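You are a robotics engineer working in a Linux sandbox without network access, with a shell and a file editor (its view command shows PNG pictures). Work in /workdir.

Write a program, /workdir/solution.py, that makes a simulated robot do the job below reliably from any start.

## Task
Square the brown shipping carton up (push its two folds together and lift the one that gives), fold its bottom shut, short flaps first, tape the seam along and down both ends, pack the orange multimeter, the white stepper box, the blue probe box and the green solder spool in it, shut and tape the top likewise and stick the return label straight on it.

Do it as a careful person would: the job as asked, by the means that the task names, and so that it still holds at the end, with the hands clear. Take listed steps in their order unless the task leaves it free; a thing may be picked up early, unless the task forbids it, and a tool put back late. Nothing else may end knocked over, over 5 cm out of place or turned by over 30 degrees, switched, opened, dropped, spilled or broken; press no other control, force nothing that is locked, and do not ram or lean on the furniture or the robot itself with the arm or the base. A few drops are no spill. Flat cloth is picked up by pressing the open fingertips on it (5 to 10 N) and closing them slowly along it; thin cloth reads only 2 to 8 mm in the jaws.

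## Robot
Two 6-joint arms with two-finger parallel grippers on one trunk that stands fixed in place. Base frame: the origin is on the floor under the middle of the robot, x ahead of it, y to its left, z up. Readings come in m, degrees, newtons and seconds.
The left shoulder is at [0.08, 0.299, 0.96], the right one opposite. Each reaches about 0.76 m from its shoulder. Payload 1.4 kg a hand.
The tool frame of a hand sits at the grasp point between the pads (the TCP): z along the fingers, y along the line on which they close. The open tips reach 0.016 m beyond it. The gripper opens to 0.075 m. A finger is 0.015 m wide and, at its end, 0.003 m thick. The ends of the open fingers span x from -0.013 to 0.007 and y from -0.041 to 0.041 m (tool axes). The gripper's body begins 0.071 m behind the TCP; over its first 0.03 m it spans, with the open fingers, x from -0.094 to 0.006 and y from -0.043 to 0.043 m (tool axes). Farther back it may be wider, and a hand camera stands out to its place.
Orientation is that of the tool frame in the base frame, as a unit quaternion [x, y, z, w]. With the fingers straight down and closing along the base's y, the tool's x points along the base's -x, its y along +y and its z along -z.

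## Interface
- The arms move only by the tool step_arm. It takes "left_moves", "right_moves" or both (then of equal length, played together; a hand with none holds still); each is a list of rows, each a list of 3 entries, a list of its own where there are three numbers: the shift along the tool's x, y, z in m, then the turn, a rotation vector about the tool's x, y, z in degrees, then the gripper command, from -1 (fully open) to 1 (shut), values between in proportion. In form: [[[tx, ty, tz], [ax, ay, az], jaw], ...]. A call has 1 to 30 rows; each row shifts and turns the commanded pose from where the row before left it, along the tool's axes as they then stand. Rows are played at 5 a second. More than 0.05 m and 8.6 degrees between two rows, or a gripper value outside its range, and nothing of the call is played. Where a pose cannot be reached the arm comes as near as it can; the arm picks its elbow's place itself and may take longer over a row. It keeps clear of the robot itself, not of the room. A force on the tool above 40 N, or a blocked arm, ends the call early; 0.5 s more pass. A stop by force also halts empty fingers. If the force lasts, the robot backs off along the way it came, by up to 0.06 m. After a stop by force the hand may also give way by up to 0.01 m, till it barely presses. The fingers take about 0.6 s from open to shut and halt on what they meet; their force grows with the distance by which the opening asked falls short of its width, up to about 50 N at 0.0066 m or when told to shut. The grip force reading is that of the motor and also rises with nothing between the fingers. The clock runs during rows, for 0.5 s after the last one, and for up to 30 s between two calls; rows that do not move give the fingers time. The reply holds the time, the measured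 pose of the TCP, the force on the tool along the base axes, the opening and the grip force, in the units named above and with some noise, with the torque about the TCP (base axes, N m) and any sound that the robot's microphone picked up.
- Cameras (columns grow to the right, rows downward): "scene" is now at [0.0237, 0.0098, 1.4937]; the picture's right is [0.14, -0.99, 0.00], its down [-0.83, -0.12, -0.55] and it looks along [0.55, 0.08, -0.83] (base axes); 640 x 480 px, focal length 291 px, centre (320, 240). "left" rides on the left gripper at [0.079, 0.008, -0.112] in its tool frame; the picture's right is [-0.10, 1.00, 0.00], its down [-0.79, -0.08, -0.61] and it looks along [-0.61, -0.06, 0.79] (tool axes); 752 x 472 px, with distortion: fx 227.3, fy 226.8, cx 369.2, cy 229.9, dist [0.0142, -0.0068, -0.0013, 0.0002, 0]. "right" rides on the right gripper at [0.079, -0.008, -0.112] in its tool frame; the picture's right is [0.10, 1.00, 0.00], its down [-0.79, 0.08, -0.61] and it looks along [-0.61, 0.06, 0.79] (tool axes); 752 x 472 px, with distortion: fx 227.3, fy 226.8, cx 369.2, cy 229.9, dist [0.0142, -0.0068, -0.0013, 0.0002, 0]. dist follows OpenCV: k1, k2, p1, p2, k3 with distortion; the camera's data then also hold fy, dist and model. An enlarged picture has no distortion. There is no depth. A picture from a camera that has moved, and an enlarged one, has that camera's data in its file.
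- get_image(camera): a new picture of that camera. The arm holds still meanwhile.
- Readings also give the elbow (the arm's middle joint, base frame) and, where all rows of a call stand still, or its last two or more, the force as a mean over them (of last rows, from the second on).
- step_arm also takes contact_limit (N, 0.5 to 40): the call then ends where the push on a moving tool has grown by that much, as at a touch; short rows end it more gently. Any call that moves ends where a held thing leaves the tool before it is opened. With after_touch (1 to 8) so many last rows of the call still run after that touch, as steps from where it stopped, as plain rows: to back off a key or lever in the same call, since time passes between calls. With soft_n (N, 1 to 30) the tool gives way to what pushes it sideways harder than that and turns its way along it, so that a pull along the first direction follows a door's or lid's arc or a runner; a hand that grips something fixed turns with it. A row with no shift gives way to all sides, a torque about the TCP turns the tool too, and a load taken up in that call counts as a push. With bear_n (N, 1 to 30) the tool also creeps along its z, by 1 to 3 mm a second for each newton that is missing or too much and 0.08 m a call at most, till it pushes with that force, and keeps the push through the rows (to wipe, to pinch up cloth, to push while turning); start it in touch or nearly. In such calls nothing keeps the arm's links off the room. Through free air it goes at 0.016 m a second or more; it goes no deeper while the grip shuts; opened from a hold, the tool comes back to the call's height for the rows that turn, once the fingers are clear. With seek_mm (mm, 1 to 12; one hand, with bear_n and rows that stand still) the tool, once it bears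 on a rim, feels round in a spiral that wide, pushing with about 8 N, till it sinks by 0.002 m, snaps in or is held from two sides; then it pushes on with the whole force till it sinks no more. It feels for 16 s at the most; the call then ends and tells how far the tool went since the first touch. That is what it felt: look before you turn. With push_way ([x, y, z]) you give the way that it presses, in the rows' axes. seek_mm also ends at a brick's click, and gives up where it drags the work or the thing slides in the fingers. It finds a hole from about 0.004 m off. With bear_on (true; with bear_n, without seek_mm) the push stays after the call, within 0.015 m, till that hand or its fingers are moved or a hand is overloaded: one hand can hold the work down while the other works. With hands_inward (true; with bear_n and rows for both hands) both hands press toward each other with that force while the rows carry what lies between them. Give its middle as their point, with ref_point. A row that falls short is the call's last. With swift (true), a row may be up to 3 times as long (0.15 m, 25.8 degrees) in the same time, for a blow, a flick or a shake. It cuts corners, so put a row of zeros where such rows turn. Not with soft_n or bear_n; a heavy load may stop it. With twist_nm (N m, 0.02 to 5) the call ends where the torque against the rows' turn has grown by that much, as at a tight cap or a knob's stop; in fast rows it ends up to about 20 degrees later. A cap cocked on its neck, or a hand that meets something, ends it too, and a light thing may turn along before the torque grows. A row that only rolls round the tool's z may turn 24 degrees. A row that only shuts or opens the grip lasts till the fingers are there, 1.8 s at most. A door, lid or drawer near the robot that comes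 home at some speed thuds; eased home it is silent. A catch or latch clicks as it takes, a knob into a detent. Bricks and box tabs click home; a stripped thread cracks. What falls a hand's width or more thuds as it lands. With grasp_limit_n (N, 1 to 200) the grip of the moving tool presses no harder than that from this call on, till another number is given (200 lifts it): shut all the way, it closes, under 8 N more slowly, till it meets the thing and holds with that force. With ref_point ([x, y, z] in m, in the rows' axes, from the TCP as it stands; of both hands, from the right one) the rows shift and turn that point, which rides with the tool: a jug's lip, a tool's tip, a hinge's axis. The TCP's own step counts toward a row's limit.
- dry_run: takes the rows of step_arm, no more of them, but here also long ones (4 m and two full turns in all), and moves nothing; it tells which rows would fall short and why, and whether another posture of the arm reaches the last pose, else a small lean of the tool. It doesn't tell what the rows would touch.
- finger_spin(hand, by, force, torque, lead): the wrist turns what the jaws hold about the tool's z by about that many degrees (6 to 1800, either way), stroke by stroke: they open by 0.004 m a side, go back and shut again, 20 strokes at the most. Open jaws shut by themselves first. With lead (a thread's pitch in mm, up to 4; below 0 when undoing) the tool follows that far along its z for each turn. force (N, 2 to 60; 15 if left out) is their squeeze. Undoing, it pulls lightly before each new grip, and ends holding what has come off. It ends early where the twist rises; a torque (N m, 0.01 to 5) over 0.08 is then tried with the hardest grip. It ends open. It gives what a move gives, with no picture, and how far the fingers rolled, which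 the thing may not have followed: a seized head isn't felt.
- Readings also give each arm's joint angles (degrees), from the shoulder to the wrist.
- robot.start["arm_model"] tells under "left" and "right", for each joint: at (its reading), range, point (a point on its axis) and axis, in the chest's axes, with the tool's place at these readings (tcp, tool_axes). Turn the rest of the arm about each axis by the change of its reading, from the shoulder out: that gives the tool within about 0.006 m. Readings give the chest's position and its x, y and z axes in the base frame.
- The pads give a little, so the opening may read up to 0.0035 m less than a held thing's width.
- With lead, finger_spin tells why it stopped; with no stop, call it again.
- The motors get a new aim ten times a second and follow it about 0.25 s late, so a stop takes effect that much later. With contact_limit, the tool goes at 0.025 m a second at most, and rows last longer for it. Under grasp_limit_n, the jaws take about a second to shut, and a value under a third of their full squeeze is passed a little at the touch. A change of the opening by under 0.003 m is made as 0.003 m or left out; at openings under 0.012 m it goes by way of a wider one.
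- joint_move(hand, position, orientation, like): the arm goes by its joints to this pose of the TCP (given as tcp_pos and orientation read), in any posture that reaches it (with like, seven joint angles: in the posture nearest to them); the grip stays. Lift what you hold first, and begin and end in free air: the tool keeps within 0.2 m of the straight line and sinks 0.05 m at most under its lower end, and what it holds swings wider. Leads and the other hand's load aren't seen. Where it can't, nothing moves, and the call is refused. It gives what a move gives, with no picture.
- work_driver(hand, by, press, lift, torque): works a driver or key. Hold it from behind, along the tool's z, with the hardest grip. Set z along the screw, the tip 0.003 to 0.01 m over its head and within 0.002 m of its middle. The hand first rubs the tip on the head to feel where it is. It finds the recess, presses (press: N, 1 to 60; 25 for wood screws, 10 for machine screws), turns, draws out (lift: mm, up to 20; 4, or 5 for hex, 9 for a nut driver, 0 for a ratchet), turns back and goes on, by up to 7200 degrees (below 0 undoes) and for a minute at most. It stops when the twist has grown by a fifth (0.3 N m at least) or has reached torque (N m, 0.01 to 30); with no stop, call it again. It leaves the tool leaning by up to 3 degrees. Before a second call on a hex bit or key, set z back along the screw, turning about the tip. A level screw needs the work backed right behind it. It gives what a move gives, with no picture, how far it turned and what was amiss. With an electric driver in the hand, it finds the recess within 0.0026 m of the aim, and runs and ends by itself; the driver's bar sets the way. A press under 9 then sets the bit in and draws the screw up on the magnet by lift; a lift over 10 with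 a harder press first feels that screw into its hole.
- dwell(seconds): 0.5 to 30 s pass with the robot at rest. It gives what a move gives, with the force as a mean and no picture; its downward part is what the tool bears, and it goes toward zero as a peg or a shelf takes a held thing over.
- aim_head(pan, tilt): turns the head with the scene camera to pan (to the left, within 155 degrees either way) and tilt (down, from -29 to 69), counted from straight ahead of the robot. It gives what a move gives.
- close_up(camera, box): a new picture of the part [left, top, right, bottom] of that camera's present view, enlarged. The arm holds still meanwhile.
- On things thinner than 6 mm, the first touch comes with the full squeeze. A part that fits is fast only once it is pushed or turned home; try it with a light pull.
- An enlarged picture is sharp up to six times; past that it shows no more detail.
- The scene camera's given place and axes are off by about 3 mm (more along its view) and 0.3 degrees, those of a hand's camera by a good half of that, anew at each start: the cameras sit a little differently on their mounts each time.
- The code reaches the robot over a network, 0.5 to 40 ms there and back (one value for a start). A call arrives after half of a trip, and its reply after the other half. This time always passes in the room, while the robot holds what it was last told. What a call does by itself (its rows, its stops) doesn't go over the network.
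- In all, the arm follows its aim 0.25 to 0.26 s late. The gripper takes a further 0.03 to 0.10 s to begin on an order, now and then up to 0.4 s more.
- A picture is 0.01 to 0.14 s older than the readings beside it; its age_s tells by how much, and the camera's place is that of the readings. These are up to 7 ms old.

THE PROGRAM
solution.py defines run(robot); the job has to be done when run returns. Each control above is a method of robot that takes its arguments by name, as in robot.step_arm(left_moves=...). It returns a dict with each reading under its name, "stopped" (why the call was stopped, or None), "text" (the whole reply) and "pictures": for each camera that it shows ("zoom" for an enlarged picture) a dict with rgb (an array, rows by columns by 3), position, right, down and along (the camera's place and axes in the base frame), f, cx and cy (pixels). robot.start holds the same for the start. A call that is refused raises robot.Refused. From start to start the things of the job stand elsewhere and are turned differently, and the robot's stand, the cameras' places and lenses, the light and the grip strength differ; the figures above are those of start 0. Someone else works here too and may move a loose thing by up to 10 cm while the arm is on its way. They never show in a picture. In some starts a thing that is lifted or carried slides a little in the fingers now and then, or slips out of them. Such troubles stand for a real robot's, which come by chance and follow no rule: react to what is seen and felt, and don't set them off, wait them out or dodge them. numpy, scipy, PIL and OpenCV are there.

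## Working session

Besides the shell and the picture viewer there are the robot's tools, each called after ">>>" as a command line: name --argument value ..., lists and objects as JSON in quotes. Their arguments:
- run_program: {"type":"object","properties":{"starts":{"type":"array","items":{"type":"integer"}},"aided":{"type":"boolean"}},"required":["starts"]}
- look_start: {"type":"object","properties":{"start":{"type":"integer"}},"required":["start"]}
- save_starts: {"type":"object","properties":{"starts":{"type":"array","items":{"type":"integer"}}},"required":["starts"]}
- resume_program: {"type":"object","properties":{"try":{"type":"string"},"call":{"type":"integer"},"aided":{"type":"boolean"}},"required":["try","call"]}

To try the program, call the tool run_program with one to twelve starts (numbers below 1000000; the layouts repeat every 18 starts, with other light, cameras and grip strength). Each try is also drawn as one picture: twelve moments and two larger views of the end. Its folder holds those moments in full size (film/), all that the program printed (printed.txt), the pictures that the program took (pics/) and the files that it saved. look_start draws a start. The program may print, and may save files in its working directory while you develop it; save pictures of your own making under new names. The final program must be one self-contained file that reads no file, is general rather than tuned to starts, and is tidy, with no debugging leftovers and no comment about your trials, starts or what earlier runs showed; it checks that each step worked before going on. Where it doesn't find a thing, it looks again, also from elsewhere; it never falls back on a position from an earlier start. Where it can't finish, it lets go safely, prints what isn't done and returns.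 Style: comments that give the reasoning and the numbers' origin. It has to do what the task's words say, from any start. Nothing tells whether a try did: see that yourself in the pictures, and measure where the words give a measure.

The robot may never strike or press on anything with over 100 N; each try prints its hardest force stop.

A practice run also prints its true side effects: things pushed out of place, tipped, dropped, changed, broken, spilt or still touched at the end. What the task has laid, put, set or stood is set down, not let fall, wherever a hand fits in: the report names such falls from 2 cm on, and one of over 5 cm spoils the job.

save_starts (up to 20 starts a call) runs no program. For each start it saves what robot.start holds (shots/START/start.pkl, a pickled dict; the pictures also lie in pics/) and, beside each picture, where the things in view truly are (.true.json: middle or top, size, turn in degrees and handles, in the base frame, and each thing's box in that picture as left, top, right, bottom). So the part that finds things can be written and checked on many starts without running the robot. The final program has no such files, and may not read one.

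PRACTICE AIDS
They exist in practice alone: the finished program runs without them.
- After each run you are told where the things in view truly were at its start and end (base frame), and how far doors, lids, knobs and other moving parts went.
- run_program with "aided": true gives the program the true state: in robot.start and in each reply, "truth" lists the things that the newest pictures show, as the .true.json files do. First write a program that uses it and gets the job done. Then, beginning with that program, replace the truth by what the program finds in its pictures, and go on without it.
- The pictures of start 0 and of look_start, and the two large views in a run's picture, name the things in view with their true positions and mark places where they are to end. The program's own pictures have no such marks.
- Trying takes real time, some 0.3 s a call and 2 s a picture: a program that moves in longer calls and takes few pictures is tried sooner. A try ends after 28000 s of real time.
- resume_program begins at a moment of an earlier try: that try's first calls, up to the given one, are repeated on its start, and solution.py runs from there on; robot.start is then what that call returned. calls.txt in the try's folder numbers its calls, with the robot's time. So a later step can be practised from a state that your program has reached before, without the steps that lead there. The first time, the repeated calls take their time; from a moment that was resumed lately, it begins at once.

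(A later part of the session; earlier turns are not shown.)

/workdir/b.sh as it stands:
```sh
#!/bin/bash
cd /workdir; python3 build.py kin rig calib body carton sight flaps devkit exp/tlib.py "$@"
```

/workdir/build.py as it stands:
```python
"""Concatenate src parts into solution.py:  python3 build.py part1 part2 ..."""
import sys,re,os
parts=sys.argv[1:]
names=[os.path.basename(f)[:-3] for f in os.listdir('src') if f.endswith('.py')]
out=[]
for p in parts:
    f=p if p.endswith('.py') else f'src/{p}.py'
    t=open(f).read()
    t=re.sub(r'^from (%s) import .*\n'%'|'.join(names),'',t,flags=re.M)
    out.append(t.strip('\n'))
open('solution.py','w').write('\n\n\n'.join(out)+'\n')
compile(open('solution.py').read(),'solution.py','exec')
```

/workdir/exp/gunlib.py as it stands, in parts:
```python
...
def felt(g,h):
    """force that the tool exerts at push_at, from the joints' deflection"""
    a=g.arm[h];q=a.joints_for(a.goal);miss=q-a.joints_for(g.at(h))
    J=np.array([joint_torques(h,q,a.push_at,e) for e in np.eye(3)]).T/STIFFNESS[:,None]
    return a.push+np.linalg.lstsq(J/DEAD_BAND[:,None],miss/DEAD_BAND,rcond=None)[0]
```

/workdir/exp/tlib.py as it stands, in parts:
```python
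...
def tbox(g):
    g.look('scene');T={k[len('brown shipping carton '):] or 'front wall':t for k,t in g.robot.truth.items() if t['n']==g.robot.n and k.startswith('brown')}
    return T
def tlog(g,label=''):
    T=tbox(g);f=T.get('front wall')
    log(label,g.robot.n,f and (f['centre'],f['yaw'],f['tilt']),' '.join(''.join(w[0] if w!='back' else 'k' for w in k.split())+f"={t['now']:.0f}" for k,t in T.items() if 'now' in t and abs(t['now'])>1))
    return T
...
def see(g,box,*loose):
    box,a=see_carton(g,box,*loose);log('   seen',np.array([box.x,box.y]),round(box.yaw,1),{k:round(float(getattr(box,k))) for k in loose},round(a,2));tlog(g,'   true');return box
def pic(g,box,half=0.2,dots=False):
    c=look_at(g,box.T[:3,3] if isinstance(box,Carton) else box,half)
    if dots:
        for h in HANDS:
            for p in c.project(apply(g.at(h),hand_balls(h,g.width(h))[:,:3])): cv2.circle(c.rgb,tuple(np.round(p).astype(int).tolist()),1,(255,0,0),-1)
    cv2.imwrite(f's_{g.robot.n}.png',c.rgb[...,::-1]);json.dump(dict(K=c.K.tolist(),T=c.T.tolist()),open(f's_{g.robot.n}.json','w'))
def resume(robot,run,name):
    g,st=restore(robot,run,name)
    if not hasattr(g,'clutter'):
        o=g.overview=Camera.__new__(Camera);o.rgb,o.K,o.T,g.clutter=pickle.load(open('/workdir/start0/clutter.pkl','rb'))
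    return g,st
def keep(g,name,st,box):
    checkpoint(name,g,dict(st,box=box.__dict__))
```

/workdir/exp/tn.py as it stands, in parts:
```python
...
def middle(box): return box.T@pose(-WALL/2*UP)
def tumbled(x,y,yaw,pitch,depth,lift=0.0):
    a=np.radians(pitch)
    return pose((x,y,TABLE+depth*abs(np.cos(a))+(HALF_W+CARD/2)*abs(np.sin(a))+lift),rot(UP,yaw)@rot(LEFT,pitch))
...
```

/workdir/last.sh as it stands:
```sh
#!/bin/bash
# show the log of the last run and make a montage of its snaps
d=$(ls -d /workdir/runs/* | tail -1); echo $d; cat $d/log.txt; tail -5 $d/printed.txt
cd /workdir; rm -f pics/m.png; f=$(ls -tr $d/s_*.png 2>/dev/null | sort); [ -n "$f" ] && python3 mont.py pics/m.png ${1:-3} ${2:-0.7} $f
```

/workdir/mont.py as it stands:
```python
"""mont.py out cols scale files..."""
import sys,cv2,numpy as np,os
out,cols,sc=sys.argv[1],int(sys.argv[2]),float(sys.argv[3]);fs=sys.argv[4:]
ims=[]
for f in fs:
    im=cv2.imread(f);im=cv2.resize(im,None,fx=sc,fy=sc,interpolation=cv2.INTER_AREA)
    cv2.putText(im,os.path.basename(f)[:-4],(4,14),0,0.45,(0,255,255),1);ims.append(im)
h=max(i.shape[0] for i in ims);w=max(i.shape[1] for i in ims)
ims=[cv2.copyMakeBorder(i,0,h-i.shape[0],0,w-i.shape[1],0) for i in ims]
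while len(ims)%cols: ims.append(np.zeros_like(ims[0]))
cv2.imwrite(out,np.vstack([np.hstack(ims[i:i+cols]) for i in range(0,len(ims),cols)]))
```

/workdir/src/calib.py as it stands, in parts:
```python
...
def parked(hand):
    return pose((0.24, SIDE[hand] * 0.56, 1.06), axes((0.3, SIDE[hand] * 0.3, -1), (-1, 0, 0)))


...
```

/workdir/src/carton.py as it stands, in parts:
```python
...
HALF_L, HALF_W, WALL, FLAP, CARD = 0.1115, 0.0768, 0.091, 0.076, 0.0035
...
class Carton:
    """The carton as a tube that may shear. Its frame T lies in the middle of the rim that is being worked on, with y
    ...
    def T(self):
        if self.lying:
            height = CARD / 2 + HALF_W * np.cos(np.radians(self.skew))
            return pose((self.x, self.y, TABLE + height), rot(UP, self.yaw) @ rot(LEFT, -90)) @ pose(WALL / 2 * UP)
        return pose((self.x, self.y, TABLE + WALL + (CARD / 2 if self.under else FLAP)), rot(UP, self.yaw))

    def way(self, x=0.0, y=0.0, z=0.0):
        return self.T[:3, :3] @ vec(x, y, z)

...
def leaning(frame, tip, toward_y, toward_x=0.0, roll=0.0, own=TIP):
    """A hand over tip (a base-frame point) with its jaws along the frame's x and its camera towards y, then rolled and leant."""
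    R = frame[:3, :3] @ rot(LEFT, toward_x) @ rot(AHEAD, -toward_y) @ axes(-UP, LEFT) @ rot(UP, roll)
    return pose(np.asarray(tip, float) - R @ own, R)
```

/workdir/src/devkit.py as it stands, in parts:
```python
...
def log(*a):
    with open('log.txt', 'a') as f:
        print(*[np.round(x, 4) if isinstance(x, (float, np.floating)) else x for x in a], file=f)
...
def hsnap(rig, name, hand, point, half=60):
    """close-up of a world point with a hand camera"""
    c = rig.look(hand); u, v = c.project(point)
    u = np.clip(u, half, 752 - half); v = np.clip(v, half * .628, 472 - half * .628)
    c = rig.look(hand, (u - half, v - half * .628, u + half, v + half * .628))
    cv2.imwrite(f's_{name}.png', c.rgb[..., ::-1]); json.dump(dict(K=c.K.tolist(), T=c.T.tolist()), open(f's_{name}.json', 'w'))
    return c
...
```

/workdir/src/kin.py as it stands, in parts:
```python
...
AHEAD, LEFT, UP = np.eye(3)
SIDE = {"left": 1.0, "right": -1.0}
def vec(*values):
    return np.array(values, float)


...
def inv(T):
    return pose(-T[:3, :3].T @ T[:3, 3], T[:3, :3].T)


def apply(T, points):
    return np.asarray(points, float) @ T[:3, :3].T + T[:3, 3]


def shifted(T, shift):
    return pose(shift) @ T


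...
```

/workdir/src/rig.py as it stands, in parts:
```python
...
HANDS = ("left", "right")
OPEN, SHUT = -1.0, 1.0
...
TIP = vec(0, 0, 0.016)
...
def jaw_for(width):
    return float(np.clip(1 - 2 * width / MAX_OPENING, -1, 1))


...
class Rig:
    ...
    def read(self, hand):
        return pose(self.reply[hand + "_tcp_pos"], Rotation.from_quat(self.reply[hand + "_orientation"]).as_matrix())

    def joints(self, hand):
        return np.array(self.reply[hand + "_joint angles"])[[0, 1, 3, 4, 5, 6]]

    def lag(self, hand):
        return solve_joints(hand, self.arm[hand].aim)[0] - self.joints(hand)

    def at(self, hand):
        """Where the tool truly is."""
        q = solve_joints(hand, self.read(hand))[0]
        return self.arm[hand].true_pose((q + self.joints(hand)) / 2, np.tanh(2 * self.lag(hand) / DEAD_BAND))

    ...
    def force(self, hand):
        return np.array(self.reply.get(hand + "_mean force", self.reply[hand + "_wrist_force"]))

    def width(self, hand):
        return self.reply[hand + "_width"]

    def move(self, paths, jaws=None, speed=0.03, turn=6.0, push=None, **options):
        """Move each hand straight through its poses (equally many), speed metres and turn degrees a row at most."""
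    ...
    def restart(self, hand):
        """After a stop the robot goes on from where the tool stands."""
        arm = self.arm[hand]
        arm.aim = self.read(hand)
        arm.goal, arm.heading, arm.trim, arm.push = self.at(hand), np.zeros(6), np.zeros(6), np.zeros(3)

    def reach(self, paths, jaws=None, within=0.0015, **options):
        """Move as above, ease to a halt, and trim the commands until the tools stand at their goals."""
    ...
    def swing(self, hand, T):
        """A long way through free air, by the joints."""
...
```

```bash
cd /workdir && ./last.sh 2 0.7
```

```text
/workdir/runs/064_start0
   seen [ 0.4478 -0.0316] 55.3 {} 0.9
   true 376 ([0.395, -0.095, 0.861], -36.0, 90) 
F8 386 ([0.375, -0.162, 0.861], -26.0, 90) lw=87 lbf=90 kw=93 kbf=90 rbf=90 rw=87
55 0 0.02 [('f', 0.865, 87), ('l', 0.869, ''), ('b', 0.873, ''), ('r', 0.869, '')] ('l', [0.9, -6.8, 1.5], [-1.0, 114.0, -19.0], [2.0, -0.0, -2.0]) ('r', [-1.4, 7.5, 0.0], [4.0, -114.0, -10.0], [-0.0, -0.0, 0.0])
55 0 0.035 [('f', 0.878, 87), ('l', 0.881, ''), ('b', 0.886, ''), ('r', 0.883, '')] ('l', [0.9, -6.2, 0.6], [-0.0, 114.0, -21.0], [1.0, -0.0, -2.0]) ('r', [-1.3, 7.5, 0.1], [4.0, -114.0, -8.0], [-0.0, -0.0, 0.0])
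55 0 0.05 [('f', 0.891, 86), ('l', 0.896, ''), ('b', 0.901, ''), ('r', 0.896, '')] ('l', [0.3, -5.7, 1.0], [1.0, 114.0, -20.0], [2.0, -1.0, -2.0]) ('r', [-1.5, 7.6, -0.1], [4.0, -114.0, -10.0], [-0.0, -0.0, 0.0])
55 0 0.05 [('f', 0.891, 86), ('l', 0.896, ''), ('b', 0.901, ''), ('r', 0.896, '')] ('l', [0.3, -5.6, 1.0], [1.0, 114.0, -21.0], [2.0, -1.0, -2.0]) ('r', [-1.5, 7.6, -0.1], [4.0, -114.0, -10.0], [-0.0, -0.0, 0.0])
50 0 0.05 [('f', 0.882, 84), ('l', 0.89, ''), ('b', 0.898, ''), ('r', 0.891, '')] ('l', [-0.6, -6.6, 2.3], [5.0, 117.0, -23.0], [2.0, -1.0, -1.0]) ('r', [1.6, 6.8, 1.2], [-1.0, -112.0, -8.0], [0.0, -0.0, 1.0])
45 0 0.05 [('f', 0.878, 83), ('l', 0.885, ''), ('b', 0.896, ''), ('r', 0.888, '')] ('l', [-1.6, -4.9, 3.2], [6.0, 118.0, -26.0], [3.0, -1.0, -1.0]) ('r', [1.8, 6.5, 1.9], [-2.0, -110.0, -7.0], [-0.0, -0.0, 2.0])
45 5 0.05 [('f', 0.892, 86), ('l', 0.896, ''), ('b', 0.902, ''), ('r', 0.898, '')] ('l', [-1.4, -4.9, 1.3], [5.0, 116.0, -21.0], [2.0, -0.0, -1.0]) ('r', [1.0, 7.2, -1.9], [-1.0, -111.0, -2.0], [-0.0, -2.0, 2.0])
45 10 0.05 [('f', 0.9, 89), ('l', 0.901, ''), ('b', 0.901, ''), ('r', 0.9, '')] ('l', [-0.8, -5.8, 1.3], [5.0, 117.0, -22.0], [2.0, -0.0, -1.0]) ('r', [1.1, 6.6, 0.5], [-0.0, -110.0, -6.0], [-1.0, -1.0, 2.0])
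45 20 0.05 [('f', 0.861, 88), ('l', 0.864, ''), ('b', 0.867, ''), ('r', 0.864, '')] ('l', [-1.2, -5.1, 0.6], [4.0, 115.0, -15.0], [0.0, 0.0, -1.0]) ('r', [-1.4, 7.2, -1.1], [4.0, -113.0, -3.0], [-1.0, -2.0, 1.0])
35 20 0.05 [('f', 0.861, 86), ('l', 0.867, ''), ('b', 0.873, ''), ('r', 0.867, '')] ('l', [-0.3, -6.7, 1.2], [2.0, 115.0, -19.0], [1.0, 0.0, -1.0]) ('r', [1.0, 6.9, 0.5], [-1.0, -111.0, -8.0], [-0.0, -0.0, 2.0])
```

```bash
cd /workdir && cat > exp/e35.py <<'EOF'
def trial(robot):
    g,st=resume(robot,'060_start0','taped');g.robot.n=411;g.reply=robot.start
    for h in HANDS: g.restart(h)
    box=see(g,Carton(0.517,-0.031,2,-2.6,False,0,90,90,90,90))
    def own(h,out,z=0):
        s=SIDE[h]
        return leaning(np.eye(4),vec(0,s*(HALF_L+CARD/2+out),z-0.005),s*62,-72,90+90*s,vec(0.004,0,0.016))
    both=lambda C,out,z=0:{h:C@own(h,out,z) for h in HANDS}
    sq=lambda C,F:{h:-SIDE[h]*F*C[:3,1] for h in HANDS}
    C0=middle(box);F=10
    for h in HANDS:
        g.arm[h].push_at=TIP;g.swing(h,shifted(C0@own(h,0.04),0.1*UP))
    g.move(both(C0,0.025),{h:jaw_for(0.04) for h in HANDS});g.reach(both(C0,0.012))
    g.move(both(C0,0),speed=0.004);g.move({h:[T]*4 for h,T in both(C0,0).items()},push=sq(C0,F));tlog(g,f'F{F}')
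    for p,z in ((0,0.02),(5,0.025),(10,0.025),(15,0.025),(22,0.025),(30,0.025),(45,0.025),(60,0.025),(75,0.025),(90,0.02),(90,0)):
        C=tumbled(box.x-0.03*p/90,box.y,box.yaw,p,WALL/2+FLAP,z)
        g.move({h:[T] for h,T in both(C,0).items()},speed=0.005,turn=3,push=sq(C,F));T=tbox(g)
        log(p,round(C[2,3],3),[(k[0],t['centre'][2],t['tilt'] if 'tilt' in t else '') for k,t in T.items() if k.endswith('wall')],*[(h[0],(C[:3,:3].T@felt(g,h)).round().tolist(),(1000*apply(inv(C)@g.at(h),TIP)).round().tolist()) for h in HANDS])
        if p in (15,60): pic(g,C[:3,3],0.2)
    g.move({h:[C@own(h,0)]*4 for h in HANDS},push=sq(C,0))
    g.move(both(C,0.025),speed=0.008);tlog(g,'free')
    g.move({h:shifted(T,0.12*UP) for h,T in both(C,0.04).items()})
    for h in HANDS: g.swing(h,parked(h))
    box=see(g,Carton(box.x-0.03,box.y,box.yaw,lying=True,under=90));pic(g,box);keep(g,'lying',st,box)
EOF
./b.sh exp/gunlib.py exp/tn.py exp/e35.py; sed -n 409,413p runs/063_start0/calls.txt | cut -c1-100
```

```text
409 447.8 s joint_move
410 449.4 s joint_move
411 449.4 s close_up
412 449.7 s get_image
413 449.7 s get_image
```

>>> resume_program --try "063_start0" --call 411 --aided true

```text
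start 0: the program ran to its end; ended at 484 s after 45 calls; force stops 0; side effects: none; picture: runs/065_start0/film.png
truly, at the start (base frame, m): brown shipping carton middle [0.487, 0.125, 0.742], turned -90.0 degrees; orange multimeter middle [0.372, 0.333, 0.755], turned 164.0 degrees; brown shipping carton inside top [0.447, 0.125, 0.818], turned -90.0 degrees; white stepper box middle [0.362, 0.445, 0.759], turned -40.0 degrees; blue probe box middle [0.495, 0.316, 0.752], turned -167.0 degrees; green solder spool middle [0.492, -0.36, 0.754], turned -75.0 degrees; return label middle [0.597, 0.36, 0.815], turned -90.0 degrees; brown shipping carton back bottom flap middle [0.403, -0.025, 0.751], turned to 0.0 degrees (shut 90.0, open 0.0); brown shipping carton left bottom flap middle [0.407, 0.16, 0.748], turned to 0.0 degrees (shut 90.0, open 0.0); brown shipping carton front bottom flap middle [0.403, 0.125, 0.742], turned to 0.0 degrees (shut 90.0, open 0.0); brown shipping carton back wall middle [0.487, -0.025, 0.751], turned to 178.0 degrees (shut 90.0, open 0.0); brown shipping carton left wall middle [0.487, 0.16, 0.748], turned to 2.0 degrees (shut 90.0, open 0.0); brown shipping carton left top flap middle [0.567, 0.16, 0.748], turned to 0.0 degrees (shut 90.0, open 0.0); brown shipping carton back top flap middle [0.571, -0.025, 0.751], turned to 0.0 degrees (shut 90.0, open 0.0); white sleeve middle [0.399, 0.586, 0.762], turned 90.0 degrees; label feeder middle [0.623, 0.36, 0.777], turned -90.0 degrees
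truly, at the end (base frame, m): brown shipping carton middle [0.397, -0.037, 0.861], turned -85.0 degrees; orange multimeter middle [0.372, 0.333, 0.755], turned 164.0 degrees; brown shipping carton inside top [0.473, -0.031, 0.901], turned -85.0 degrees; white stepper box middle [0.362, 0.445, 0.759], turned -40.0 degrees; blue probe box middle [0.495, 0.316, 0.752], turned -167.0 degrees; green solder spool middle [0.492, -0.36, 0.754], turned -75.0 degrees; return label middle [0.597, 0.36, 0.815], turned -90.0 degrees; white sleeve middle [0.399, 0.586, 0.762], turned 90.0 degrees; white sleeve middle [0.399, 0.612, 0.762], turned 90.0 degrees; white sleeve middle [0.399, 0.638, 0.762], turned 90.0 degrees; white sleeve middle [0.399, 0.664, 0.762], turned 90.0 degrees; digit tube middle [0.457, -0.565, 0.778], turned -104.0 degrees; digit tube middle [0.457, -0.519, 0.778], turned -82.0 degrees; digit tube middle [0.457, -0.611, 0.778], turned -65.0 degrees; ball castor middle [0.444, 0.625, 0.765], turned -90.0 degrees; red thumb nut middle [0.358, 0.734, 0.746], turned -90.0 degrees
truly, parts that move: brown shipping carton back bottom flap turns from 90 (shut) to 0 (open) degrees: 0 at the start, 0 to 90.3 on the way, 90 at the end; brown shipping carton left bottom flap turns from 90 (shut) to 0 (open) degrees: 0 at the start, 0 to 90 on the way, 89.8 at the end; brown shipping carton front bottom flap turns from 90 (shut) to 0 (open) degrees: 0 at the start, 0 to 90.2 on the way, 90.1 at the end; brown shipping carton back wall turns from 90 (shut) to 0 (open) degrees: 178 at the start, 92.6 to 178 on the way, 92.6 at the end; brown shipping carton left wall turns from 90 (shut) to 0 (open) degrees: 2 at the start, 2 to 87.4 on the way, 87.4 at the end;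 brown shipping carton left top flap turns from 90 (shut) to 0 (open) degrees: 0 at the start, 0 to 0 on the way, -0 at the end; brown shipping carton back top flap turns from 90 (shut) to 0 (open) degrees: 0 at the start, 0 to 1.4 on the way, 1.4 at the end; brown shipping carton front top flap turns from 90 (shut) to 0 (open) degrees: 2 at the start, -0.3 to 2 on the way, 0.7 at the end
```

```bash
cd /workdir && ./last.sh 3 0.6
```

```text
/workdir/runs/065_start0
   seen [ 0.515  -0.0336] 2.6 {} 0.92
   true 413 ([0.436, -0.036, 0.861], -88.0, 90) 
F10 423 ([0.437, -0.035, 0.861], -88.0, 90) lbf=90 lw=87 fbf=90 kbf=90 kw=93 rbf=90 rw=87
0 0.882 [('f', 0.877, 91), ('l', 0.875, ''), ('b', 0.875, ''), ('r', 0.877, '')] ('l', [-0.0, -8.0, -0.0], [0.0, 112.0, -8.0]) ('r', [-0.0, 9.0, 0.0], [1.0, -113.0, -9.0])
5 0.893 [('f', 0.893, 95), ('l', 0.886, ''), ('b', 0.881, ''), ('r', 0.888, '')] ('l', [-0.0, -8.0, 0.0], [1.0, 112.0, -9.0]) ('r', [-1.0, 9.0, -1.0], [1.0, -113.0, -10.0])
10 0.898 [('f', 0.907, 100), ('l', 0.893, ''), ('b', 0.88, ''), ('r', 0.894, '')] ('l', [0.0, -9.0, -0.0], [-0.0, 112.0, -8.0]) ('r', [-1.0, 9.0, -0.0], [3.0, -113.0, -9.0])
15 0.903 [('f', 0.918, 104), ('l', 0.897, ''), ('b', 0.879, ''), ('r', 0.9, '')] ('l', [-0.0, -8.0, -0.0], [2.0, 112.0, -7.0]) ('r', [-1.0, 9.0, -0.0], [4.0, -113.0, -8.0])
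22 0.907 [('f', 0.876, 95), ('l', 0.868, ''), ('b', 0.861, ''), ('r', 0.868, '')] ('l', [0.0, -9.0, 0.0], [1.0, 112.0, -8.0]) ('r', [-0.0, 9.0, 1.0], [4.0, -113.0, -10.0])
30 0.909 [('f', 0.861, 90), ('l', 0.861, ''), ('b', 0.861, ''), ('r', 0.861, '')] ('l', [0.0, -9.0, 1.0], [-1.0, 111.0, -7.0]) ('r', [0.0, 9.0, 1.0], [4.0, -113.0, -7.0])
45 0.906 [('f', 0.861, 90), ('l', 0.861, ''), ('b', 0.861, ''), ('r', 0.861, '')] ('l', [0.0, -9.0, 1.0], [1.0, 111.0, -6.0]) ('r', [-0.0, 9.0, 0.0], [3.0, -114.0, -5.0])
60 0.894 [('f', 0.861, 90), ('l', 0.861, ''), ('b', 0.861, ''), ('r', 0.861, '')] ('l', [1.0, -9.0, -0.0], [-2.0, 112.0, -4.0]) ('r', [-0.0, 9.0, -0.0], [1.0, -113.0, -2.0])
75 0.872 [('f', 0.861, 90), ('l', 0.861, ''), ('b', 0.861, ''), ('r', 0.861, '')] ('l', [4.0, -11.0, -1.0], [-22.0, 112.0, 7.0]) ('r', [-1.0, 9.0, -1.0], [0.0, -113.0, -6.0])
90 0.839 [('f', 0.863, 90), ('l', 0.865, ''), ('b', 0.863, ''), ('r', 0.861, '')] ('l', [2.0, -10.0, -1.0], [-5.0, 115.0, -2.0]) ('r', [0.0, 9.0, 1.0], [2.0, -111.0, -7.0])
90 0.819 [('f', 0.861, 90), ('l', 0.861, ''), ('b', 0.861, ''), ('r', 0.861, '')] ('l', [2.0, -11.0, 0.0], [-7.0, 115.0, -2.0]) ('r', [1.0, 9.0, 2.0], [-13.0, -111.0, -3.0])
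free 450 ([0.397, -0.037, 0.861], -85.0, 90) lbf=90 lw=87 kbf=90 kw=93 rbf=90 rw=87
   seen [ 0.5198 -0.0262] 5.0 {} 0.75
   true 455 ([0.397, -0.037, 0.861], -85.0, 90) 
CHECKPOINT lying call 456 t 484.1
```

View /workdir/pics/m.png

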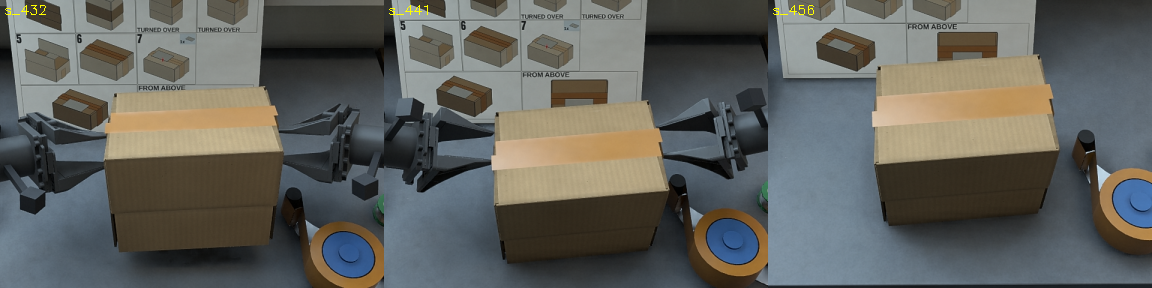

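```bash
cd /workdir && python3 - <<'EOF'
s=open('exp/e35.py').read()
a=s.index("    g.move(both(C0,0.025),{h")
s=s[:a]+'''    for k,(dz,tx) in enumerate(((0.012,0),(0.012,0),(0,4))):
        g.move(both(C0,0.025),{h:jaw_for(0.04) for h in HANDS});g.reach(both(C0,0.012))
        g.move(both(C0,0),speed=0.004);g.move({h:[T]*4 for h,T in both(C0,0).items()},push=sq(C0,F));o=[]
        for i in range(1,8):
            C=shifted(C0,i*dz*UP) if dz else tumbled(box.x,box.y,box.yaw,i*5,WALL/2+FLAP,0.006)
            g.move({h:[T] for h,T in both(C,0).items()},speed=0.005,turn=3,push=sq(C,F));T=tbox(g)
            o.append((round(C[2,3],3),T['left wall']['centre'][2],T['front wall']['tilt']))
            if T['left wall']['centre'][2]<C[2,3]-0.025: break
        log(k,g.reply['t'],o)
        g.move({h:[T] for h,T in both(C0,0).items()},speed=0.005,turn=3);g.move({h:[T]*4 for h,T in both(C0,0).items()},push=sq(C0,0))
'''
open('exp/e36.py','w').write(s)
EOF
./b.sh exp/gunlib.py exp/tn.py exp/e36.py
```

```text
(no output)
```

>>> resume_program --try "063_start0" --call 411 --aided true

```text
start 0: the program ran to its end; ended at 510 s after 66 calls; force stops 0; side effects: pc carton right is still touched; pc carton left is still touched; picture: runs/066_start0/film.png
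truly, at the start (base frame, m): brown shipping carton middle [0.487, 0.125, 0.742], turned -90.0 degrees; orange multimeter middle [0.372, 0.333, 0.755], turned 164.0 degrees; brown shipping carton inside top [0.447, 0.125, 0.818], turned -90.0 degrees; white stepper box middle [0.362, 0.445, 0.759], turned -40.0 degrees; blue probe box middle [0.495, 0.316, 0.752], turned -167.0 degrees; green solder spool middle [0.492, -0.36, 0.754], turned -75.0 degrees; return label middle [0.597, 0.36, 0.815], turned -90.0 degrees; brown shipping carton back bottom flap middle [0.403, -0.025, 0.751], turned to 0.0 degrees (shut 90.0, open 0.0); brown shipping carton left bottom flap middle [0.407, 0.16, 0.748], turned to 0.0 degrees (shut 90.0, open 0.0); brown shipping carton front bottom flap middle [0.403, 0.125, 0.742], turned to 0.0 degrees (shut 90.0, open 0.0); brown shipping carton back wall middle [0.487, -0.025, 0.751], turned to 178.0 degrees (shut 90.0, open 0.0); brown shipping carton left wall middle [0.487, 0.16, 0.748], turned to 2.0 degrees (shut 90.0, open 0.0); brown shipping carton left top flap middle [0.567, 0.16, 0.748], turned to 0.0 degrees (shut 90.0, open 0.0); brown shipping carton back top flap middle [0.571, -0.025, 0.751], turned to 0.0 degrees (shut 90.0, open 0.0); white sleeve middle [0.399, 0.586, 0.762], turned 90.0 degrees; label feeder middle [0.623, 0.36, 0.777], turned -90.0 degrees
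truly, at the end (base frame, m): brown shipping carton middle [0.399, -0.04, 0.861], turned -85.0 degrees; orange multimeter middle [0.372, 0.333, 0.755], turned 164.0 degrees; brown shipping carton inside top [0.476, -0.033, 0.901], turned -85.0 degrees; white stepper box middle [0.362, 0.445, 0.759], turned -40.0 degrees; blue probe box middle [0.495, 0.316, 0.752], turned -167.0 degrees; green solder spool middle [0.492, -0.36, 0.754], turned -75.0 degrees; return label middle [0.597, 0.36, 0.815], turned -90.0 degrees; brown shipping carton right wall middle [0.485, -0.148, 0.861], turned to 87.4 degrees (shut 90.0, open 0.0); brown shipping carton left wall middle [0.467, 0.075, 0.861], turned to 87.4 degrees (shut 90.0, open 0.0); brown shipping carton right bottom flap middle [0.483, -0.11, 0.903], turned to 89.7 degrees (shut 90.0, open 0.0); brown shipping carton left bottom flap middle [0.468, 0.037, 0.903], turned to 89.7 degrees (shut 90.0, open 0.0); brown shipping carton right top flap middle [0.485, -0.148, 0.782], turned to 0.0 degrees (shut 90.0, open 0.0); brown shipping carton left top flap middle [0.467, 0.075, 0.782], turned to -0.0 degrees (shut 90.0, open 0.0); brown shipping carton back bottom flap middle [0.515, -0.036, 0.907], turned to 89.8 degrees (shut 90.0, open 0.0); brown shipping carton back wall middle [0.553, -0.033, 0.861], turned to 92.6 degrees (shut 90.0, open 0.0); brown shipping carton front bottom flap middle [0.437, -0.036, 0.907], turned to 90.0 degrees (shut 90.0, open 0.0)
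truly, parts that move: brown shipping carton back bottom flap turns from 90 (shut) to 0 (open) degrees: 0 at the start, 0 to 90.1 on the way, 89.8 at the end; brown shipping carton left bottom flap turns from 90 (shut) to 0 (open) degrees: 0 at the start, 0 to 89.9 on the way, 89.7 at the end; brown shipping carton front bottom flap turns from 90 (shut) to 0 (open) degrees: 0 at the start, 0 to 90.2 on the way, 90 at the end; brown shipping carton back wall turns from 90 (shut) to 0 (open) degrees: 178 at the start, 92.6 to 178 on the way, 92.6 at the end; brown shipping carton left wall turns from 90 (shut) to 0 (open) degrees: 2 at the start, 2 to 87.4 on the way, 87.4 at the end; brown shipping carton left top flap turns from 90 (shut) to 0 (open) degrees: 0 at the start, 0 to 0 on the way, -0 at the end; brown shipping carton back top flap turns from 90 (shut) to 0 (open) degrees: 0 at the start, 0 to 0 on the way, 0 at the end; brown shipping carton right bottom flap turns from 90 (shut) to 0 (open) degrees: 89.9 at the start, 89.7 to 89.9 on the way, 89.7 at the end
```

```bash
cd /workdir && ./last.sh 3 0.6 | sed 's/np.float64//g'
```

```text
/workdir/runs/066_start0
   seen [ 0.515  -0.0336] 2.6 {} 0.92
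   true 413 ([0.436, -0.036, 0.861], -88.0, 90) 
0 466.0 [((0.874), 0.868, 91), ((0.886), 0.88, 91), ((0.898), 0.892, 91), ((0.91), 0.903, 91), ((0.922), 0.916, 91), ((0.934), 0.928, 91), ((0.945), 0.94, 90)]
1 487.5 [((0.874), 0.865, 91), ((0.886), 0.878, 91), ((0.898), 0.891, 91), ((0.91), 0.902, 91), ((0.922), 0.915, 91), ((0.934), 0.928, 91), ((0.945), 0.939, 91)]
2 506.5 [((0.874), 0.869, 95), ((0.879), 0.876, 99), ((0.884), 0.879, 104), ((0.887), 0.881, 110), ((0.889), 0.861, 90)]
```

```bash
cd /workdir && python3 - <<'EOF'
s=open('exp/e35.py').read()
a=s.index("    g.move(both(C0,0.025),{h")
s=s[:a]+'''    g.move(both(C0,0.025),{h:jaw_for(0.04) for h in HANDS});g.reach(both(C0,0.012))
    g.move(both(C0,0),speed=0.004);g.move({h:[T]*4 for h,T in both(C0,0).items()},push=sq(C0,F))
    for p in [0,5,10]+list(np.arange(12,40,2)):
        C=tumbled(box.x,box.y,box.yaw,p,WALL/2+FLAP,0.02)
        g.move({h:[T] for h,T in both(C,0).items()},speed=0.005,turn=2.1,push=sq(C,F));T=tbox(g)
        log(p,round(C[2,3],3),T['left wall']['centre'],T['right wall']['centre'][2],T['front wall']['tilt'],*[(g.force(h)[1],g.width(h),g.joints(h).round().astype(int).tolist(),g.lag(h).round(1).tolist()) for h in ('left',)],g.force('right')[1])
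        if p==14:
            for h in HANDS: hsnap(g,h,h,apply(g.at(h),TIP),70)
        if T['left wall']['centre'][2]<C[2,3]-0.025: break
    for h in HANDS: hsnap(g,h+'2',h,apply(g.at(h),TIP),70)
'''
open('exp/e36.py','w').write(s)
EOF
./b.sh exp/gunlib.py exp/tn.py exp/e36.py
```

```text
(no output)
```

>>> resume_program --try "063_start0" --call 411 --aided true

```text
start 0: the program ran to its end; ended at 467 s after 34 calls; force stops 0; side effects: pc carton right is still touched; pc carton left is still touched; picture: runs/067_start0/film.png
truly, at the start (base frame, m): brown shipping carton middle [0.487, 0.125, 0.742], turned -90.0 degrees; orange multimeter middle [0.372, 0.333, 0.755], turned 164.0 degrees; brown shipping carton inside top [0.447, 0.125, 0.818], turned -90.0 degrees; white stepper box middle [0.362, 0.445, 0.759], turned -40.0 degrees; blue probe box middle [0.495, 0.316, 0.752], turned -167.0 degrees; green solder spool middle [0.492, -0.36, 0.754], turned -75.0 degrees; return label middle [0.597, 0.36, 0.815], turned -90.0 degrees; brown shipping carton back bottom flap middle [0.403, -0.025, 0.751], turned to 0.0 degrees (shut 90.0, open 0.0); brown shipping carton left bottom flap middle [0.407, 0.16, 0.748], turned to 0.0 degrees (shut 90.0, open 0.0); brown shipping carton front bottom flap middle [0.403, 0.125, 0.742], turned to 0.0 degrees (shut 90.0, open 0.0); brown shipping carton back wall middle [0.487, -0.025, 0.751], turned to 178.0 degrees (shut 90.0, open 0.0); brown shipping carton left wall middle [0.487, 0.16, 0.748], turned to 2.0 degrees (shut 90.0, open 0.0); brown shipping carton left top flap middle [0.567, 0.16, 0.748], turned to 0.0 degrees (shut 90.0, open 0.0); brown shipping carton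 back top flap middle [0.571, -0.025, 0.751], turned to 0.0 degrees (shut 90.0, open 0.0); white sleeve middle [0.399, 0.586, 0.762], turned 90.0 degrees; label feeder middle [0.623, 0.36, 0.777], turned -90.0 degrees
truly, at the end (base frame, m): brown shipping carton middle [0.412, -0.041, 0.861], turned -84.0 degrees; orange multimeter middle [0.372, 0.333, 0.755], turned 164.0 degrees; brown shipping carton inside top [0.488, -0.034, 0.901], turned -84.0 degrees; white stepper box middle [0.362, 0.445, 0.759], turned -40.0 degrees; blue probe box middle [0.495, 0.316, 0.752], turned -167.0 degrees; green solder spool middle [0.492, -0.36, 0.754], turned -75.0 degrees; return label middle [0.597, 0.36, 0.815], turned -90.0 degrees; brown shipping carton right wall middle [0.5, -0.148, 0.861], turned to 87.4 degrees (shut 90.0, open 0.0); brown shipping carton left wall middle [0.477, 0.074, 0.861], turned to 87.4 degrees (shut 90.0, open 0.0); brown shipping carton right bottom flap middle [0.498, -0.11, 0.903], turned to 89.8 degrees (shut 90.0, open 0.0); brown shipping carton left bottom flap middle [0.48, 0.036, 0.903], turned to 89.8 degrees (shut 90.0, open 0.0); brown shipping carton right top flap middle [0.5, -0.148, 0.782], turned to 0.0 degrees (shut 90.0, open 0.0); brown shipping carton left top flap middle [0.477, 0.074, 0.782], turned to -0.0 degrees (shut 90.0, open 0.0); brown shipping carton back bottom flap middle [0.527, -0.036, 0.907], turned to 90.1 degrees (shut 90.0, open 0.0); brown shipping carton front bottom flap middle [0.45, -0.037, 0.907], turned to 90.1 degrees (shut 90.0, open 0.0); brown shipping carton back wall middle [0.565, -0.032, 0.861], turned to 92.6 degrees (shut 90.0, open 0.0)
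truly, parts that move: brown shipping carton back bottom flap turns from 90 (shut) to 0 (open) degrees: 0 at the start, 0 to 90.1 on the way, 90.1 at the end; brown shipping carton left bottom flap turns from 90 (shut) to 0 (open) degrees: 0 at the start, 0 to 89.9 on the way, 89.8 at the end; brown shipping carton front bottom flap turns from 90 (shut) to 0 (open) degrees: 0 at the start, 0 to 90.2 on the way, 90.1 at the end; brown shipping carton back wall turns from 90 (shut) to 0 (open) degrees: 178 at the start, 92.6 to 178 on the way, 92.6 at the end; brown shipping carton left wall turns from 90 (shut) to 0 (open) degrees: 2 at the start, 2 to 87.4 on the way, 87.4 at the end; brown shipping carton left top flap turns from 90 (shut) to 0 (open) degrees: 0 at the start, 0 to 0 on the way, -0 at the end; brown shipping carton back top flap turns from 90 (shut) to 0 (open) degrees: 0 at the start, 0 to 0 on the way, 0 at the end; brown shipping carton right bottom flap turns from 90 (shut) to 0 (open) degrees: 89.9 at the start, 89.8 to 89.9 on the way, 89.8 at the end
```

```bash
cd /workdir && ./last.sh 4 0.4 | sed 's/np.float64//g'
```

```text
/workdir/runs/067_start0
   seen [ 0.515  -0.0336] 2.6 {} 0.92
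   true 413 ([0.436, -0.036, 0.861], -88.0, 90) 
0 0.882 [0.509, 0.076, 0.877] 0.88 91 ((9.0), 0.04, [6, 46, 125, -71, 37, 96], [3.1, -2.1, 0.6, 0.8, -1.8, 0.5]) -9.3
5 0.888 [0.509, 0.076, 0.882] 0.885 95 ((9.6), 0.04, [6, 42, 125, -64, 36, 96], [3.0, -1.9, -0.5, 0.7, -3.4, 1.2]) -8.3
10 0.893 [0.509, 0.076, 0.889] 0.891 100 ((9.5), 0.04, [6, 40, 124, -57, 36, 97], [2.9, -2.0, -1.4, 0.9, -3.5, 1.2]) -7.7
12 0.895 [0.509, 0.076, 0.889] 0.893 102 ((8.9), 0.04, [6, 39, 124, -55, 36, 98], [2.9, -2.3, -1.5, 1.3, -3.6, 1.1]) -7.7
14 0.897 [0.509, 0.076, 0.891] 0.895 104 ((8.8), 0.04, [6, 38, 124, -52, 36, 98], [2.8, -2.2, -1.6, 1.3, -3.6, 1.0]) -7.1
16 0.898 [0.508, 0.076, 0.892] 0.895 106 ((9.0), 0.04, [6, 38, 123, -49, 36, 99], [2.7, -2.4, -1.5, 1.1, -3.6, 1.4]) -7.8
18 0.9 [0.508, 0.076, 0.895] 0.898 108 ((9.0), 0.04, [6, 37, 123, -46, 35, 100], [2.6, -1.9, -1.5, 0.4, -3.5, 0.9]) -7.8
20 0.901 [0.507, 0.076, 0.895] 0.898 110 ((7.5), 0.04, [6, 36, 123, -43, 35, 100], [2.5, -2.0, -1.6, 0.4, -3.6, 1.2]) -7.5
22 0.902 [0.485, 0.075, 0.872] 0.872 99 ((7.7), 0.04, [6, 36, 122, -42, 35, 101], [2.5, -2.1, -1.5, 1.4, -3.3, 0.6]) -6.4
```

View /workdir/pics/m.png

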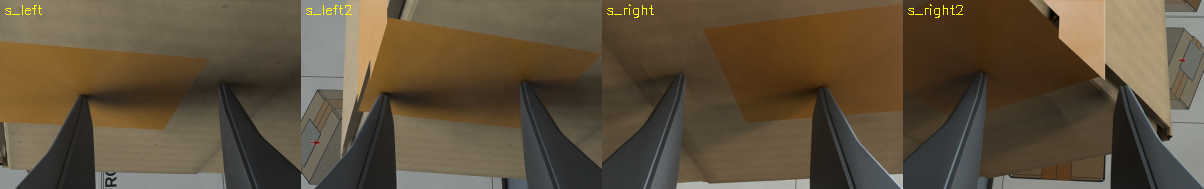

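```bash
cd /workdir && python3 - <<'EOF'
s=open('exp/e35.py').read()
a=s.index("    g.move(both(C0,0.025),{h")
s=s[:a]+'''    seqs={'wait':[(0,0,0)]*8,'yaw':[(0,y,0) for y in (-6,-12,0,8,16,24)],'shift':[(0,0,x) for x in (-0.02,-0.04,-0.06,-0.03,0)],'fast':[(45,0,0),(90,0,0)]}
    for name,seq in seqs.items():
        T=tbox(g);c=(np.array(T['left wall']['centre'])+T['right wall']['centre'])/2 if 'right wall' in T and 'left wall' in T else vec(box.x-0.004,box.y-0.003,0)
        x,y,yaw=c[0]+0.004,c[1]+0.003,T['front wall']['yaw']+90;C0=tumbled(x,y,yaw,0,WALL/2+FLAP,0)
        g.move(both(C0,0.025),{h:jaw_for(0.04) for h in HANDS});g.reach(both(C0,0.012))
        g.move(both(C0,0),speed=0.004);g.move({h:[T]*4 for h,T in both(C0,0).items()},push=sq(C0,F));o=[];p0=0
        for p,dy,dx in seq:
            Cs=[tumbled(x+dx,y,yaw+dy,q,WALL/2+FLAP,0.02) for q in np.linspace(p0,p,6)[1:]];C=Cs[-1];p0=p
            g.move({h:[C@own(h,0) for C in Cs] for h in HANDS},speed=0.008,turn=6,push=sq(C,F))
            if name=='wait': g.robot.dwell(seconds=2)
            T=tbox(g);o.append((g.reply['t'],round(float(C[2,3]),3),T['left wall']['centre'][2]))
            if T['left wall']['centre'][2]<C[2,3]-0.018: break
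        log(name,o)
        if name=='fast': break
        g.move({h:[T] for h,T in both(C0,0).items()},speed=0.005,turn=3,push=sq(C0,F));g.move({h:[T]*4 for h,T in both(C0,0).items()},push=sq(C0,0));g.move(both(C0,0.025))
'''
open('exp/e36.py','w').write(s)
EOF
./b.sh exp/gunlib.py exp/tn.py exp/e36.py
```

```text
(no output)
```

>>> resume_program --try "063_start0" --call 411 --aided true

```text
start 0: the program ran to its end; ended at 555 s after 91 calls; force stops 0; side effects: pc carton right is still touched; pc carton left is still touched; picture: runs/068_start0/film.png
truly, at the start (base frame, m): brown shipping carton middle [0.487, 0.125, 0.742], turned -90.0 degrees; orange multimeter middle [0.372, 0.333, 0.755], turned 164.0 degrees; brown shipping carton inside top [0.447, 0.125, 0.818], turned -90.0 degrees; white stepper box middle [0.362, 0.445, 0.759], turned -40.0 degrees; blue probe box middle [0.495, 0.316, 0.752], turned -167.0 degrees; green solder spool middle [0.492, -0.36, 0.754], turned -75.0 degrees; return label middle [0.597, 0.36, 0.815], turned -90.0 degrees; brown shipping carton back bottom flap middle [0.403, -0.025, 0.751], turned to 0.0 degrees (shut 90.0, open 0.0); brown shipping carton left bottom flap middle [0.407, 0.16, 0.748], turned to 0.0 degrees (shut 90.0, open 0.0); brown shipping carton front bottom flap middle [0.403, 0.125, 0.742], turned to 0.0 degrees (shut 90.0, open 0.0); brown shipping carton back wall middle [0.487, -0.025, 0.751], turned to 178.0 degrees (shut 90.0, open 0.0); brown shipping carton left wall middle [0.487, 0.16, 0.748], turned to 2.0 degrees (shut 90.0, open 0.0); brown shipping carton left top flap middle [0.567, 0.16, 0.748], turned to 0.0 degrees (shut 90.0, open 0.0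); brown shipping carton back top flap middle [0.571, -0.025, 0.751], turned to 0.0 degrees (shut 90.0, open 0.0); white sleeve middle [0.399, 0.586, 0.762], turned 90.0 degrees; label feeder middle [0.623, 0.36, 0.777], turned -90.0 degrees
truly, at the end (base frame, m): brown shipping carton middle [0.468, -0.037, 0.861], turned -84.0 degrees; orange multimeter middle [0.372, 0.333, 0.755], turned 164.0 degrees; brown shipping carton inside top [0.545, -0.029, 0.901], turned -84.0 degrees; white stepper box middle [0.362, 0.445, 0.759], turned -40.0 degrees; blue probe box middle [0.495, 0.316, 0.752], turned -167.0 degrees; green solder spool middle [0.492, -0.36, 0.754], turned -75.0 degrees; return label middle [0.597, 0.36, 0.815], turned -90.0 degrees; brown shipping carton left wall middle [0.534, 0.079, 0.861], turned to 87.4 degrees (shut 90.0, open 0.0); brown shipping carton right wall middle [0.557, -0.143, 0.861], turned to 87.4 degrees (shut 90.0, open 0.0); brown shipping carton left bottom flap middle [0.536, 0.041, 0.903], turned to 89.7 degrees (shut 90.0, open 0.0); brown shipping carton right bottom flap middle [0.554, -0.105, 0.903], turned to 89.7 degrees (shut 90.0, open 0.0); brown shipping carton right top flap middle [0.556, -0.143, 0.782], turned to 0.0 degrees (shut 90.0, open 0.0); brown shipping carton left top flap middle [0.534, 0.079, 0.782], turned to -0.0 degrees (shut 90.0, open 0.0); brown shipping carton front bottom flap middle [0.506, -0.033, 0.907], turned to 89.9 degrees (shut 90.0, open 0.0); brown shipping carton back bottom flap middle [0.584, -0.031, 0.907], turned to 89.6 degrees (shut 90.0, open 0.0); brown shipping carton back wall middle [0.622, -0.028, 0.861], turned to 92.6 degrees (shut 90.0, open 0.0)
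truly, parts that move: brown shipping carton back bottom flap turns from 90 (shut) to 0 (open) degrees: 0 at the start, 0 to 90.1 on the way, 89.6 at the end; brown shipping carton left bottom flap turns from 90 (shut) to 0 (open) degrees: 0 at the start, 0 to 89.9 on the way, 89.7 at the end; brown shipping carton front bottom flap turns from 90 (shut) to 0 (open) degrees: 0 at the start, 0 to 90.2 on the way, 89.9 at the end; brown shipping carton back wall turns from 90 (shut) to 0 (open) degrees: 178 at the start, 92.6 to 178 on the way, 92.6 at the end; brown shipping carton left wall turns from 90 (shut) to 0 (open) degrees: 2 at the start, 2 to 87.4 on the way, 87.4 at the end; brown shipping carton left top flap turns from 90 (shut) to 0 (open) degrees: 0 at the start, 0 to 0 on the way, -0 at the end; brown shipping carton back top flap turns from 90 (shut) to 0 (open) degrees: 0 at the start, 0 to 0 on the way, 0 at the end; brown shipping carton right bottom flap turns from 90 (shut) to 0 (open) degrees: 89.9 at the start, 89.7 to 89.9 on the way, 89.7 at the end
```

```bash
cd /workdir && ./last.sh 4 0.4 | sed 's/np.float64//g'
```

```text
/workdir/runs/068_start0
   seen [ 0.515  -0.0336] 2.6 {} 0.92
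   true 413 ([0.436, -0.036, 0.861], -88.0, 90) 
wait [(463.2, 0.881, 0.875), (467.3, 0.881, 0.876), (471.4, 0.881, 0.876), (475.5, 0.881, 0.876), (479.6, 0.881, 0.876), (483.7, 0.881, 0.876), (487.8, 0.881, 0.876), (491.9, 0.881, 0.876)]
yaw [(507.0, 0.881, 0.872), (508.7, 0.881, 0.876), (511.0, 0.881, 0.879), (513.1, 0.881, 0.879), (515.1, 0.881, 0.869), (517.0, 0.881, 0.861)]
shift [(532.4, 0.881, 0.876), (534.3, 0.881, 0.878), (536.3, 0.881, 0.877), (538.5, 0.881, 0.88), (540.7, 0.881, 0.881)]
fast [(554.5, 0.901, 0.861)]
```

```bash
cd /workdir && python3 - <<'EOF'
s=open('exp/e35.py').read()
a=s.index("    def own(h,out")
s=s[:a]+'''    F=6;cx,cz=-0.05,-0.005;d=box.way(y=1)
    def both(C,out): return {h:leaning(box.T,apply(C,(cx,SIDE[h]*(HALF_L+CARD/2+out),cz)),SIDE[h]*50,-25,90+90*SIDE[h],vec(0.004,0,0.016)) for h in HANDS}
    sq=lambda F:{h:-SIDE[h]*F*d for h in HANDS}
    C0=middle(box)
    for h in HANDS:
        g.arm[h].push_at=TIP;g.swing(h,shifted(both(C0,0.04)[h],0.1*UP))
    g.move(both(C0,0.025),{h:SHUT for h in HANDS});g.reach(both(C0,0.012))
    g.move(both(C0,0),speed=0.004);g.move({h:[T]*4 for h,T in both(C0,0).items()},push=sq(F));tlog(g,f'F{F}')
    for p in (10,20,30,45,60,75,90):
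        C=tumbled(box.x-0.03*p/90,box.y,box.yaw,p,WALL/2+FLAP,0.008 if p<90 else 0)
        g.move(both(C,0),speed=0.005);T=tbox(g)
        log(p,round(C[2,3],3),[(k[0],t['centre'][2],t['tilt'] if 'tilt' in t else '') for k,t in T.items() if k.endswith('wall')])
        if p in (30,60): pic(g,C[:3,3],0.2)
    g.move({h:[T]*4 for h,T in both(C,0).items()},push=sq(0))
    g.move(both(C,0.025),speed=0.008);tlog(g,'free')
    g.move({h:shifted(T,0.12*UP) for h,T in both(C,0.04).items()})
    for h in HANDS: g.swing(h,parked(h))
    box=see(g,Carton(box.x-0.03,box.y,box.yaw,lying=True,under=90));pic(g,box);keep(g,'lying',st,box)
'''
open('exp/e36.py','w').write(s)
EOF
./b.sh exp/gunlib.py exp/tn.py exp/e36.py
```

```text
(no output)
```

>>> resume_program --try "063_start0" --call 411 --aided true

```text
start 0: the program ran to its end; ended at 477 s after 35 calls; force stops 0; side effects: none; picture: runs/069_start0/film.png
truly, at the start (base frame, m): brown shipping carton middle [0.487, 0.125, 0.742], turned -90.0 degrees; orange multimeter middle [0.372, 0.333, 0.755], turned 164.0 degrees; brown shipping carton inside top [0.447, 0.125, 0.818], turned -90.0 degrees; white stepper box middle [0.362, 0.445, 0.759], turned -40.0 degrees; blue probe box middle [0.495, 0.316, 0.752], turned -167.0 degrees; green solder spool middle [0.492, -0.36, 0.754], turned -75.0 degrees; return label middle [0.597, 0.36, 0.815], turned -90.0 degrees; brown shipping carton back bottom flap middle [0.403, -0.025, 0.751], turned to 0.0 degrees (shut 90.0, open 0.0); brown shipping carton left bottom flap middle [0.407, 0.16, 0.748], turned to 0.0 degrees (shut 90.0, open 0.0); brown shipping carton front bottom flap middle [0.403, 0.125, 0.742], turned to 0.0 degrees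 (shut 90.0, open 0.0); brown shipping carton back wall middle [0.487, -0.025, 0.751], turned to 178.0 degrees (shut 90.0, open 0.0); brown shipping carton left wall middle [0.487, 0.16, 0.748], turned to 2.0 degrees (shut 90.0, open 0.0); brown shipping carton left top flap middle [0.567, 0.16, 0.748], turned to 0.0 degrees (shut 90.0, open 0.0); brown shipping carton back top flap middle [0.571, -0.025, 0.751], turned to 0.0 degrees (shut 90.0, open 0.0); white sleeve middle [0.399, 0.586, 0.762], turned 90.0 degrees; label feeder middle [0.623, 0.36, 0.777], turned -90.0 degrees
truly, at the end (base frame, m): brown shipping carton middle [0.449, -0.025, 0.861], turned -87.0 degrees; orange multimeter middle [0.372, 0.333, 0.755], turned 164.0 degrees; brown shipping carton inside top [0.525, -0.02, 0.901], turned -87.0 degrees; white stepper box middle [0.362, 0.445, 0.759], turned -40.0 degrees; blue probe box middle [0.495, 0.316, 0.752], turned -167.0 degrees; green solder spool middle [0.492, -0.36, 0.754], turned -75.0 degrees; return label middle [0.597, 0.36, 0.815], turned -90.0 degrees; white sleeve middle [0.399, 0.586, 0.762], turned 90.0 degrees; white sleeve middle [0.399, 0.612, 0.762], turned 90.0 degrees; white sleeve middle [0.399, 0.638, 0.762], turned 90.0 degrees; white sleeve middle [0.399, 0.664, 0.762], turned 90.0 degrees; digit tube middle [0.457, -0.565, 0.778], turned -104.0 degrees; digit tube middle [0.457, -0.519, 0.778], turned -82.0 degrees; digit tube middle [0.457, -0.611, 0.778], turned -65.0 degrees; ball castor middle [0.444, 0.625, 0.765], turned -90.0 degrees; red thumb nut middle [0.358, 0.734, 0.746], turned -90.0 degrees
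truly, parts that move: brown shipping carton back bottom flap turns from 90 (shut) to 0 (open) degrees: 0 at the start, 0 to 90.1 on the way, 90 at the end; brown shipping carton left bottom flap turns from 90 (shut) to 0 (open) degrees: 0 at the start, 0 to 89.9 on the way, 89.8 at the end; brown shipping carton front bottom flap turns from 90 (shut) to 0 (open) degrees: 0 at the start, 0 to 90.2 on the way, 90.1 at the end; brown shipping carton back wall turns from 90 (shut) to 0 (open) degrees: 178 at the start, 92.6 to 178 on the way, 92.6 at the end; brown shipping carton left wall turns from 90 (shut) to 0 (open) degrees: 2 at the start, 2 to 87.4 on the way, 87.4 at the end; brown shipping carton left top flap turns from 90 (shut) to 0 (open) degrees: 0 at the start, 0 to 0 on the way, -0 at the end; brown shipping carton back top flap turns from 90 (shut) to 0 (open) degrees: 0 at the start, 0 to 0 on the way, 0 at the end; brown shipping carton front top flap turns from 90 (shut) to 0 (open) degrees: -0.3 at the start, -10 to -0.3 on the way, -0.8 at the end
```

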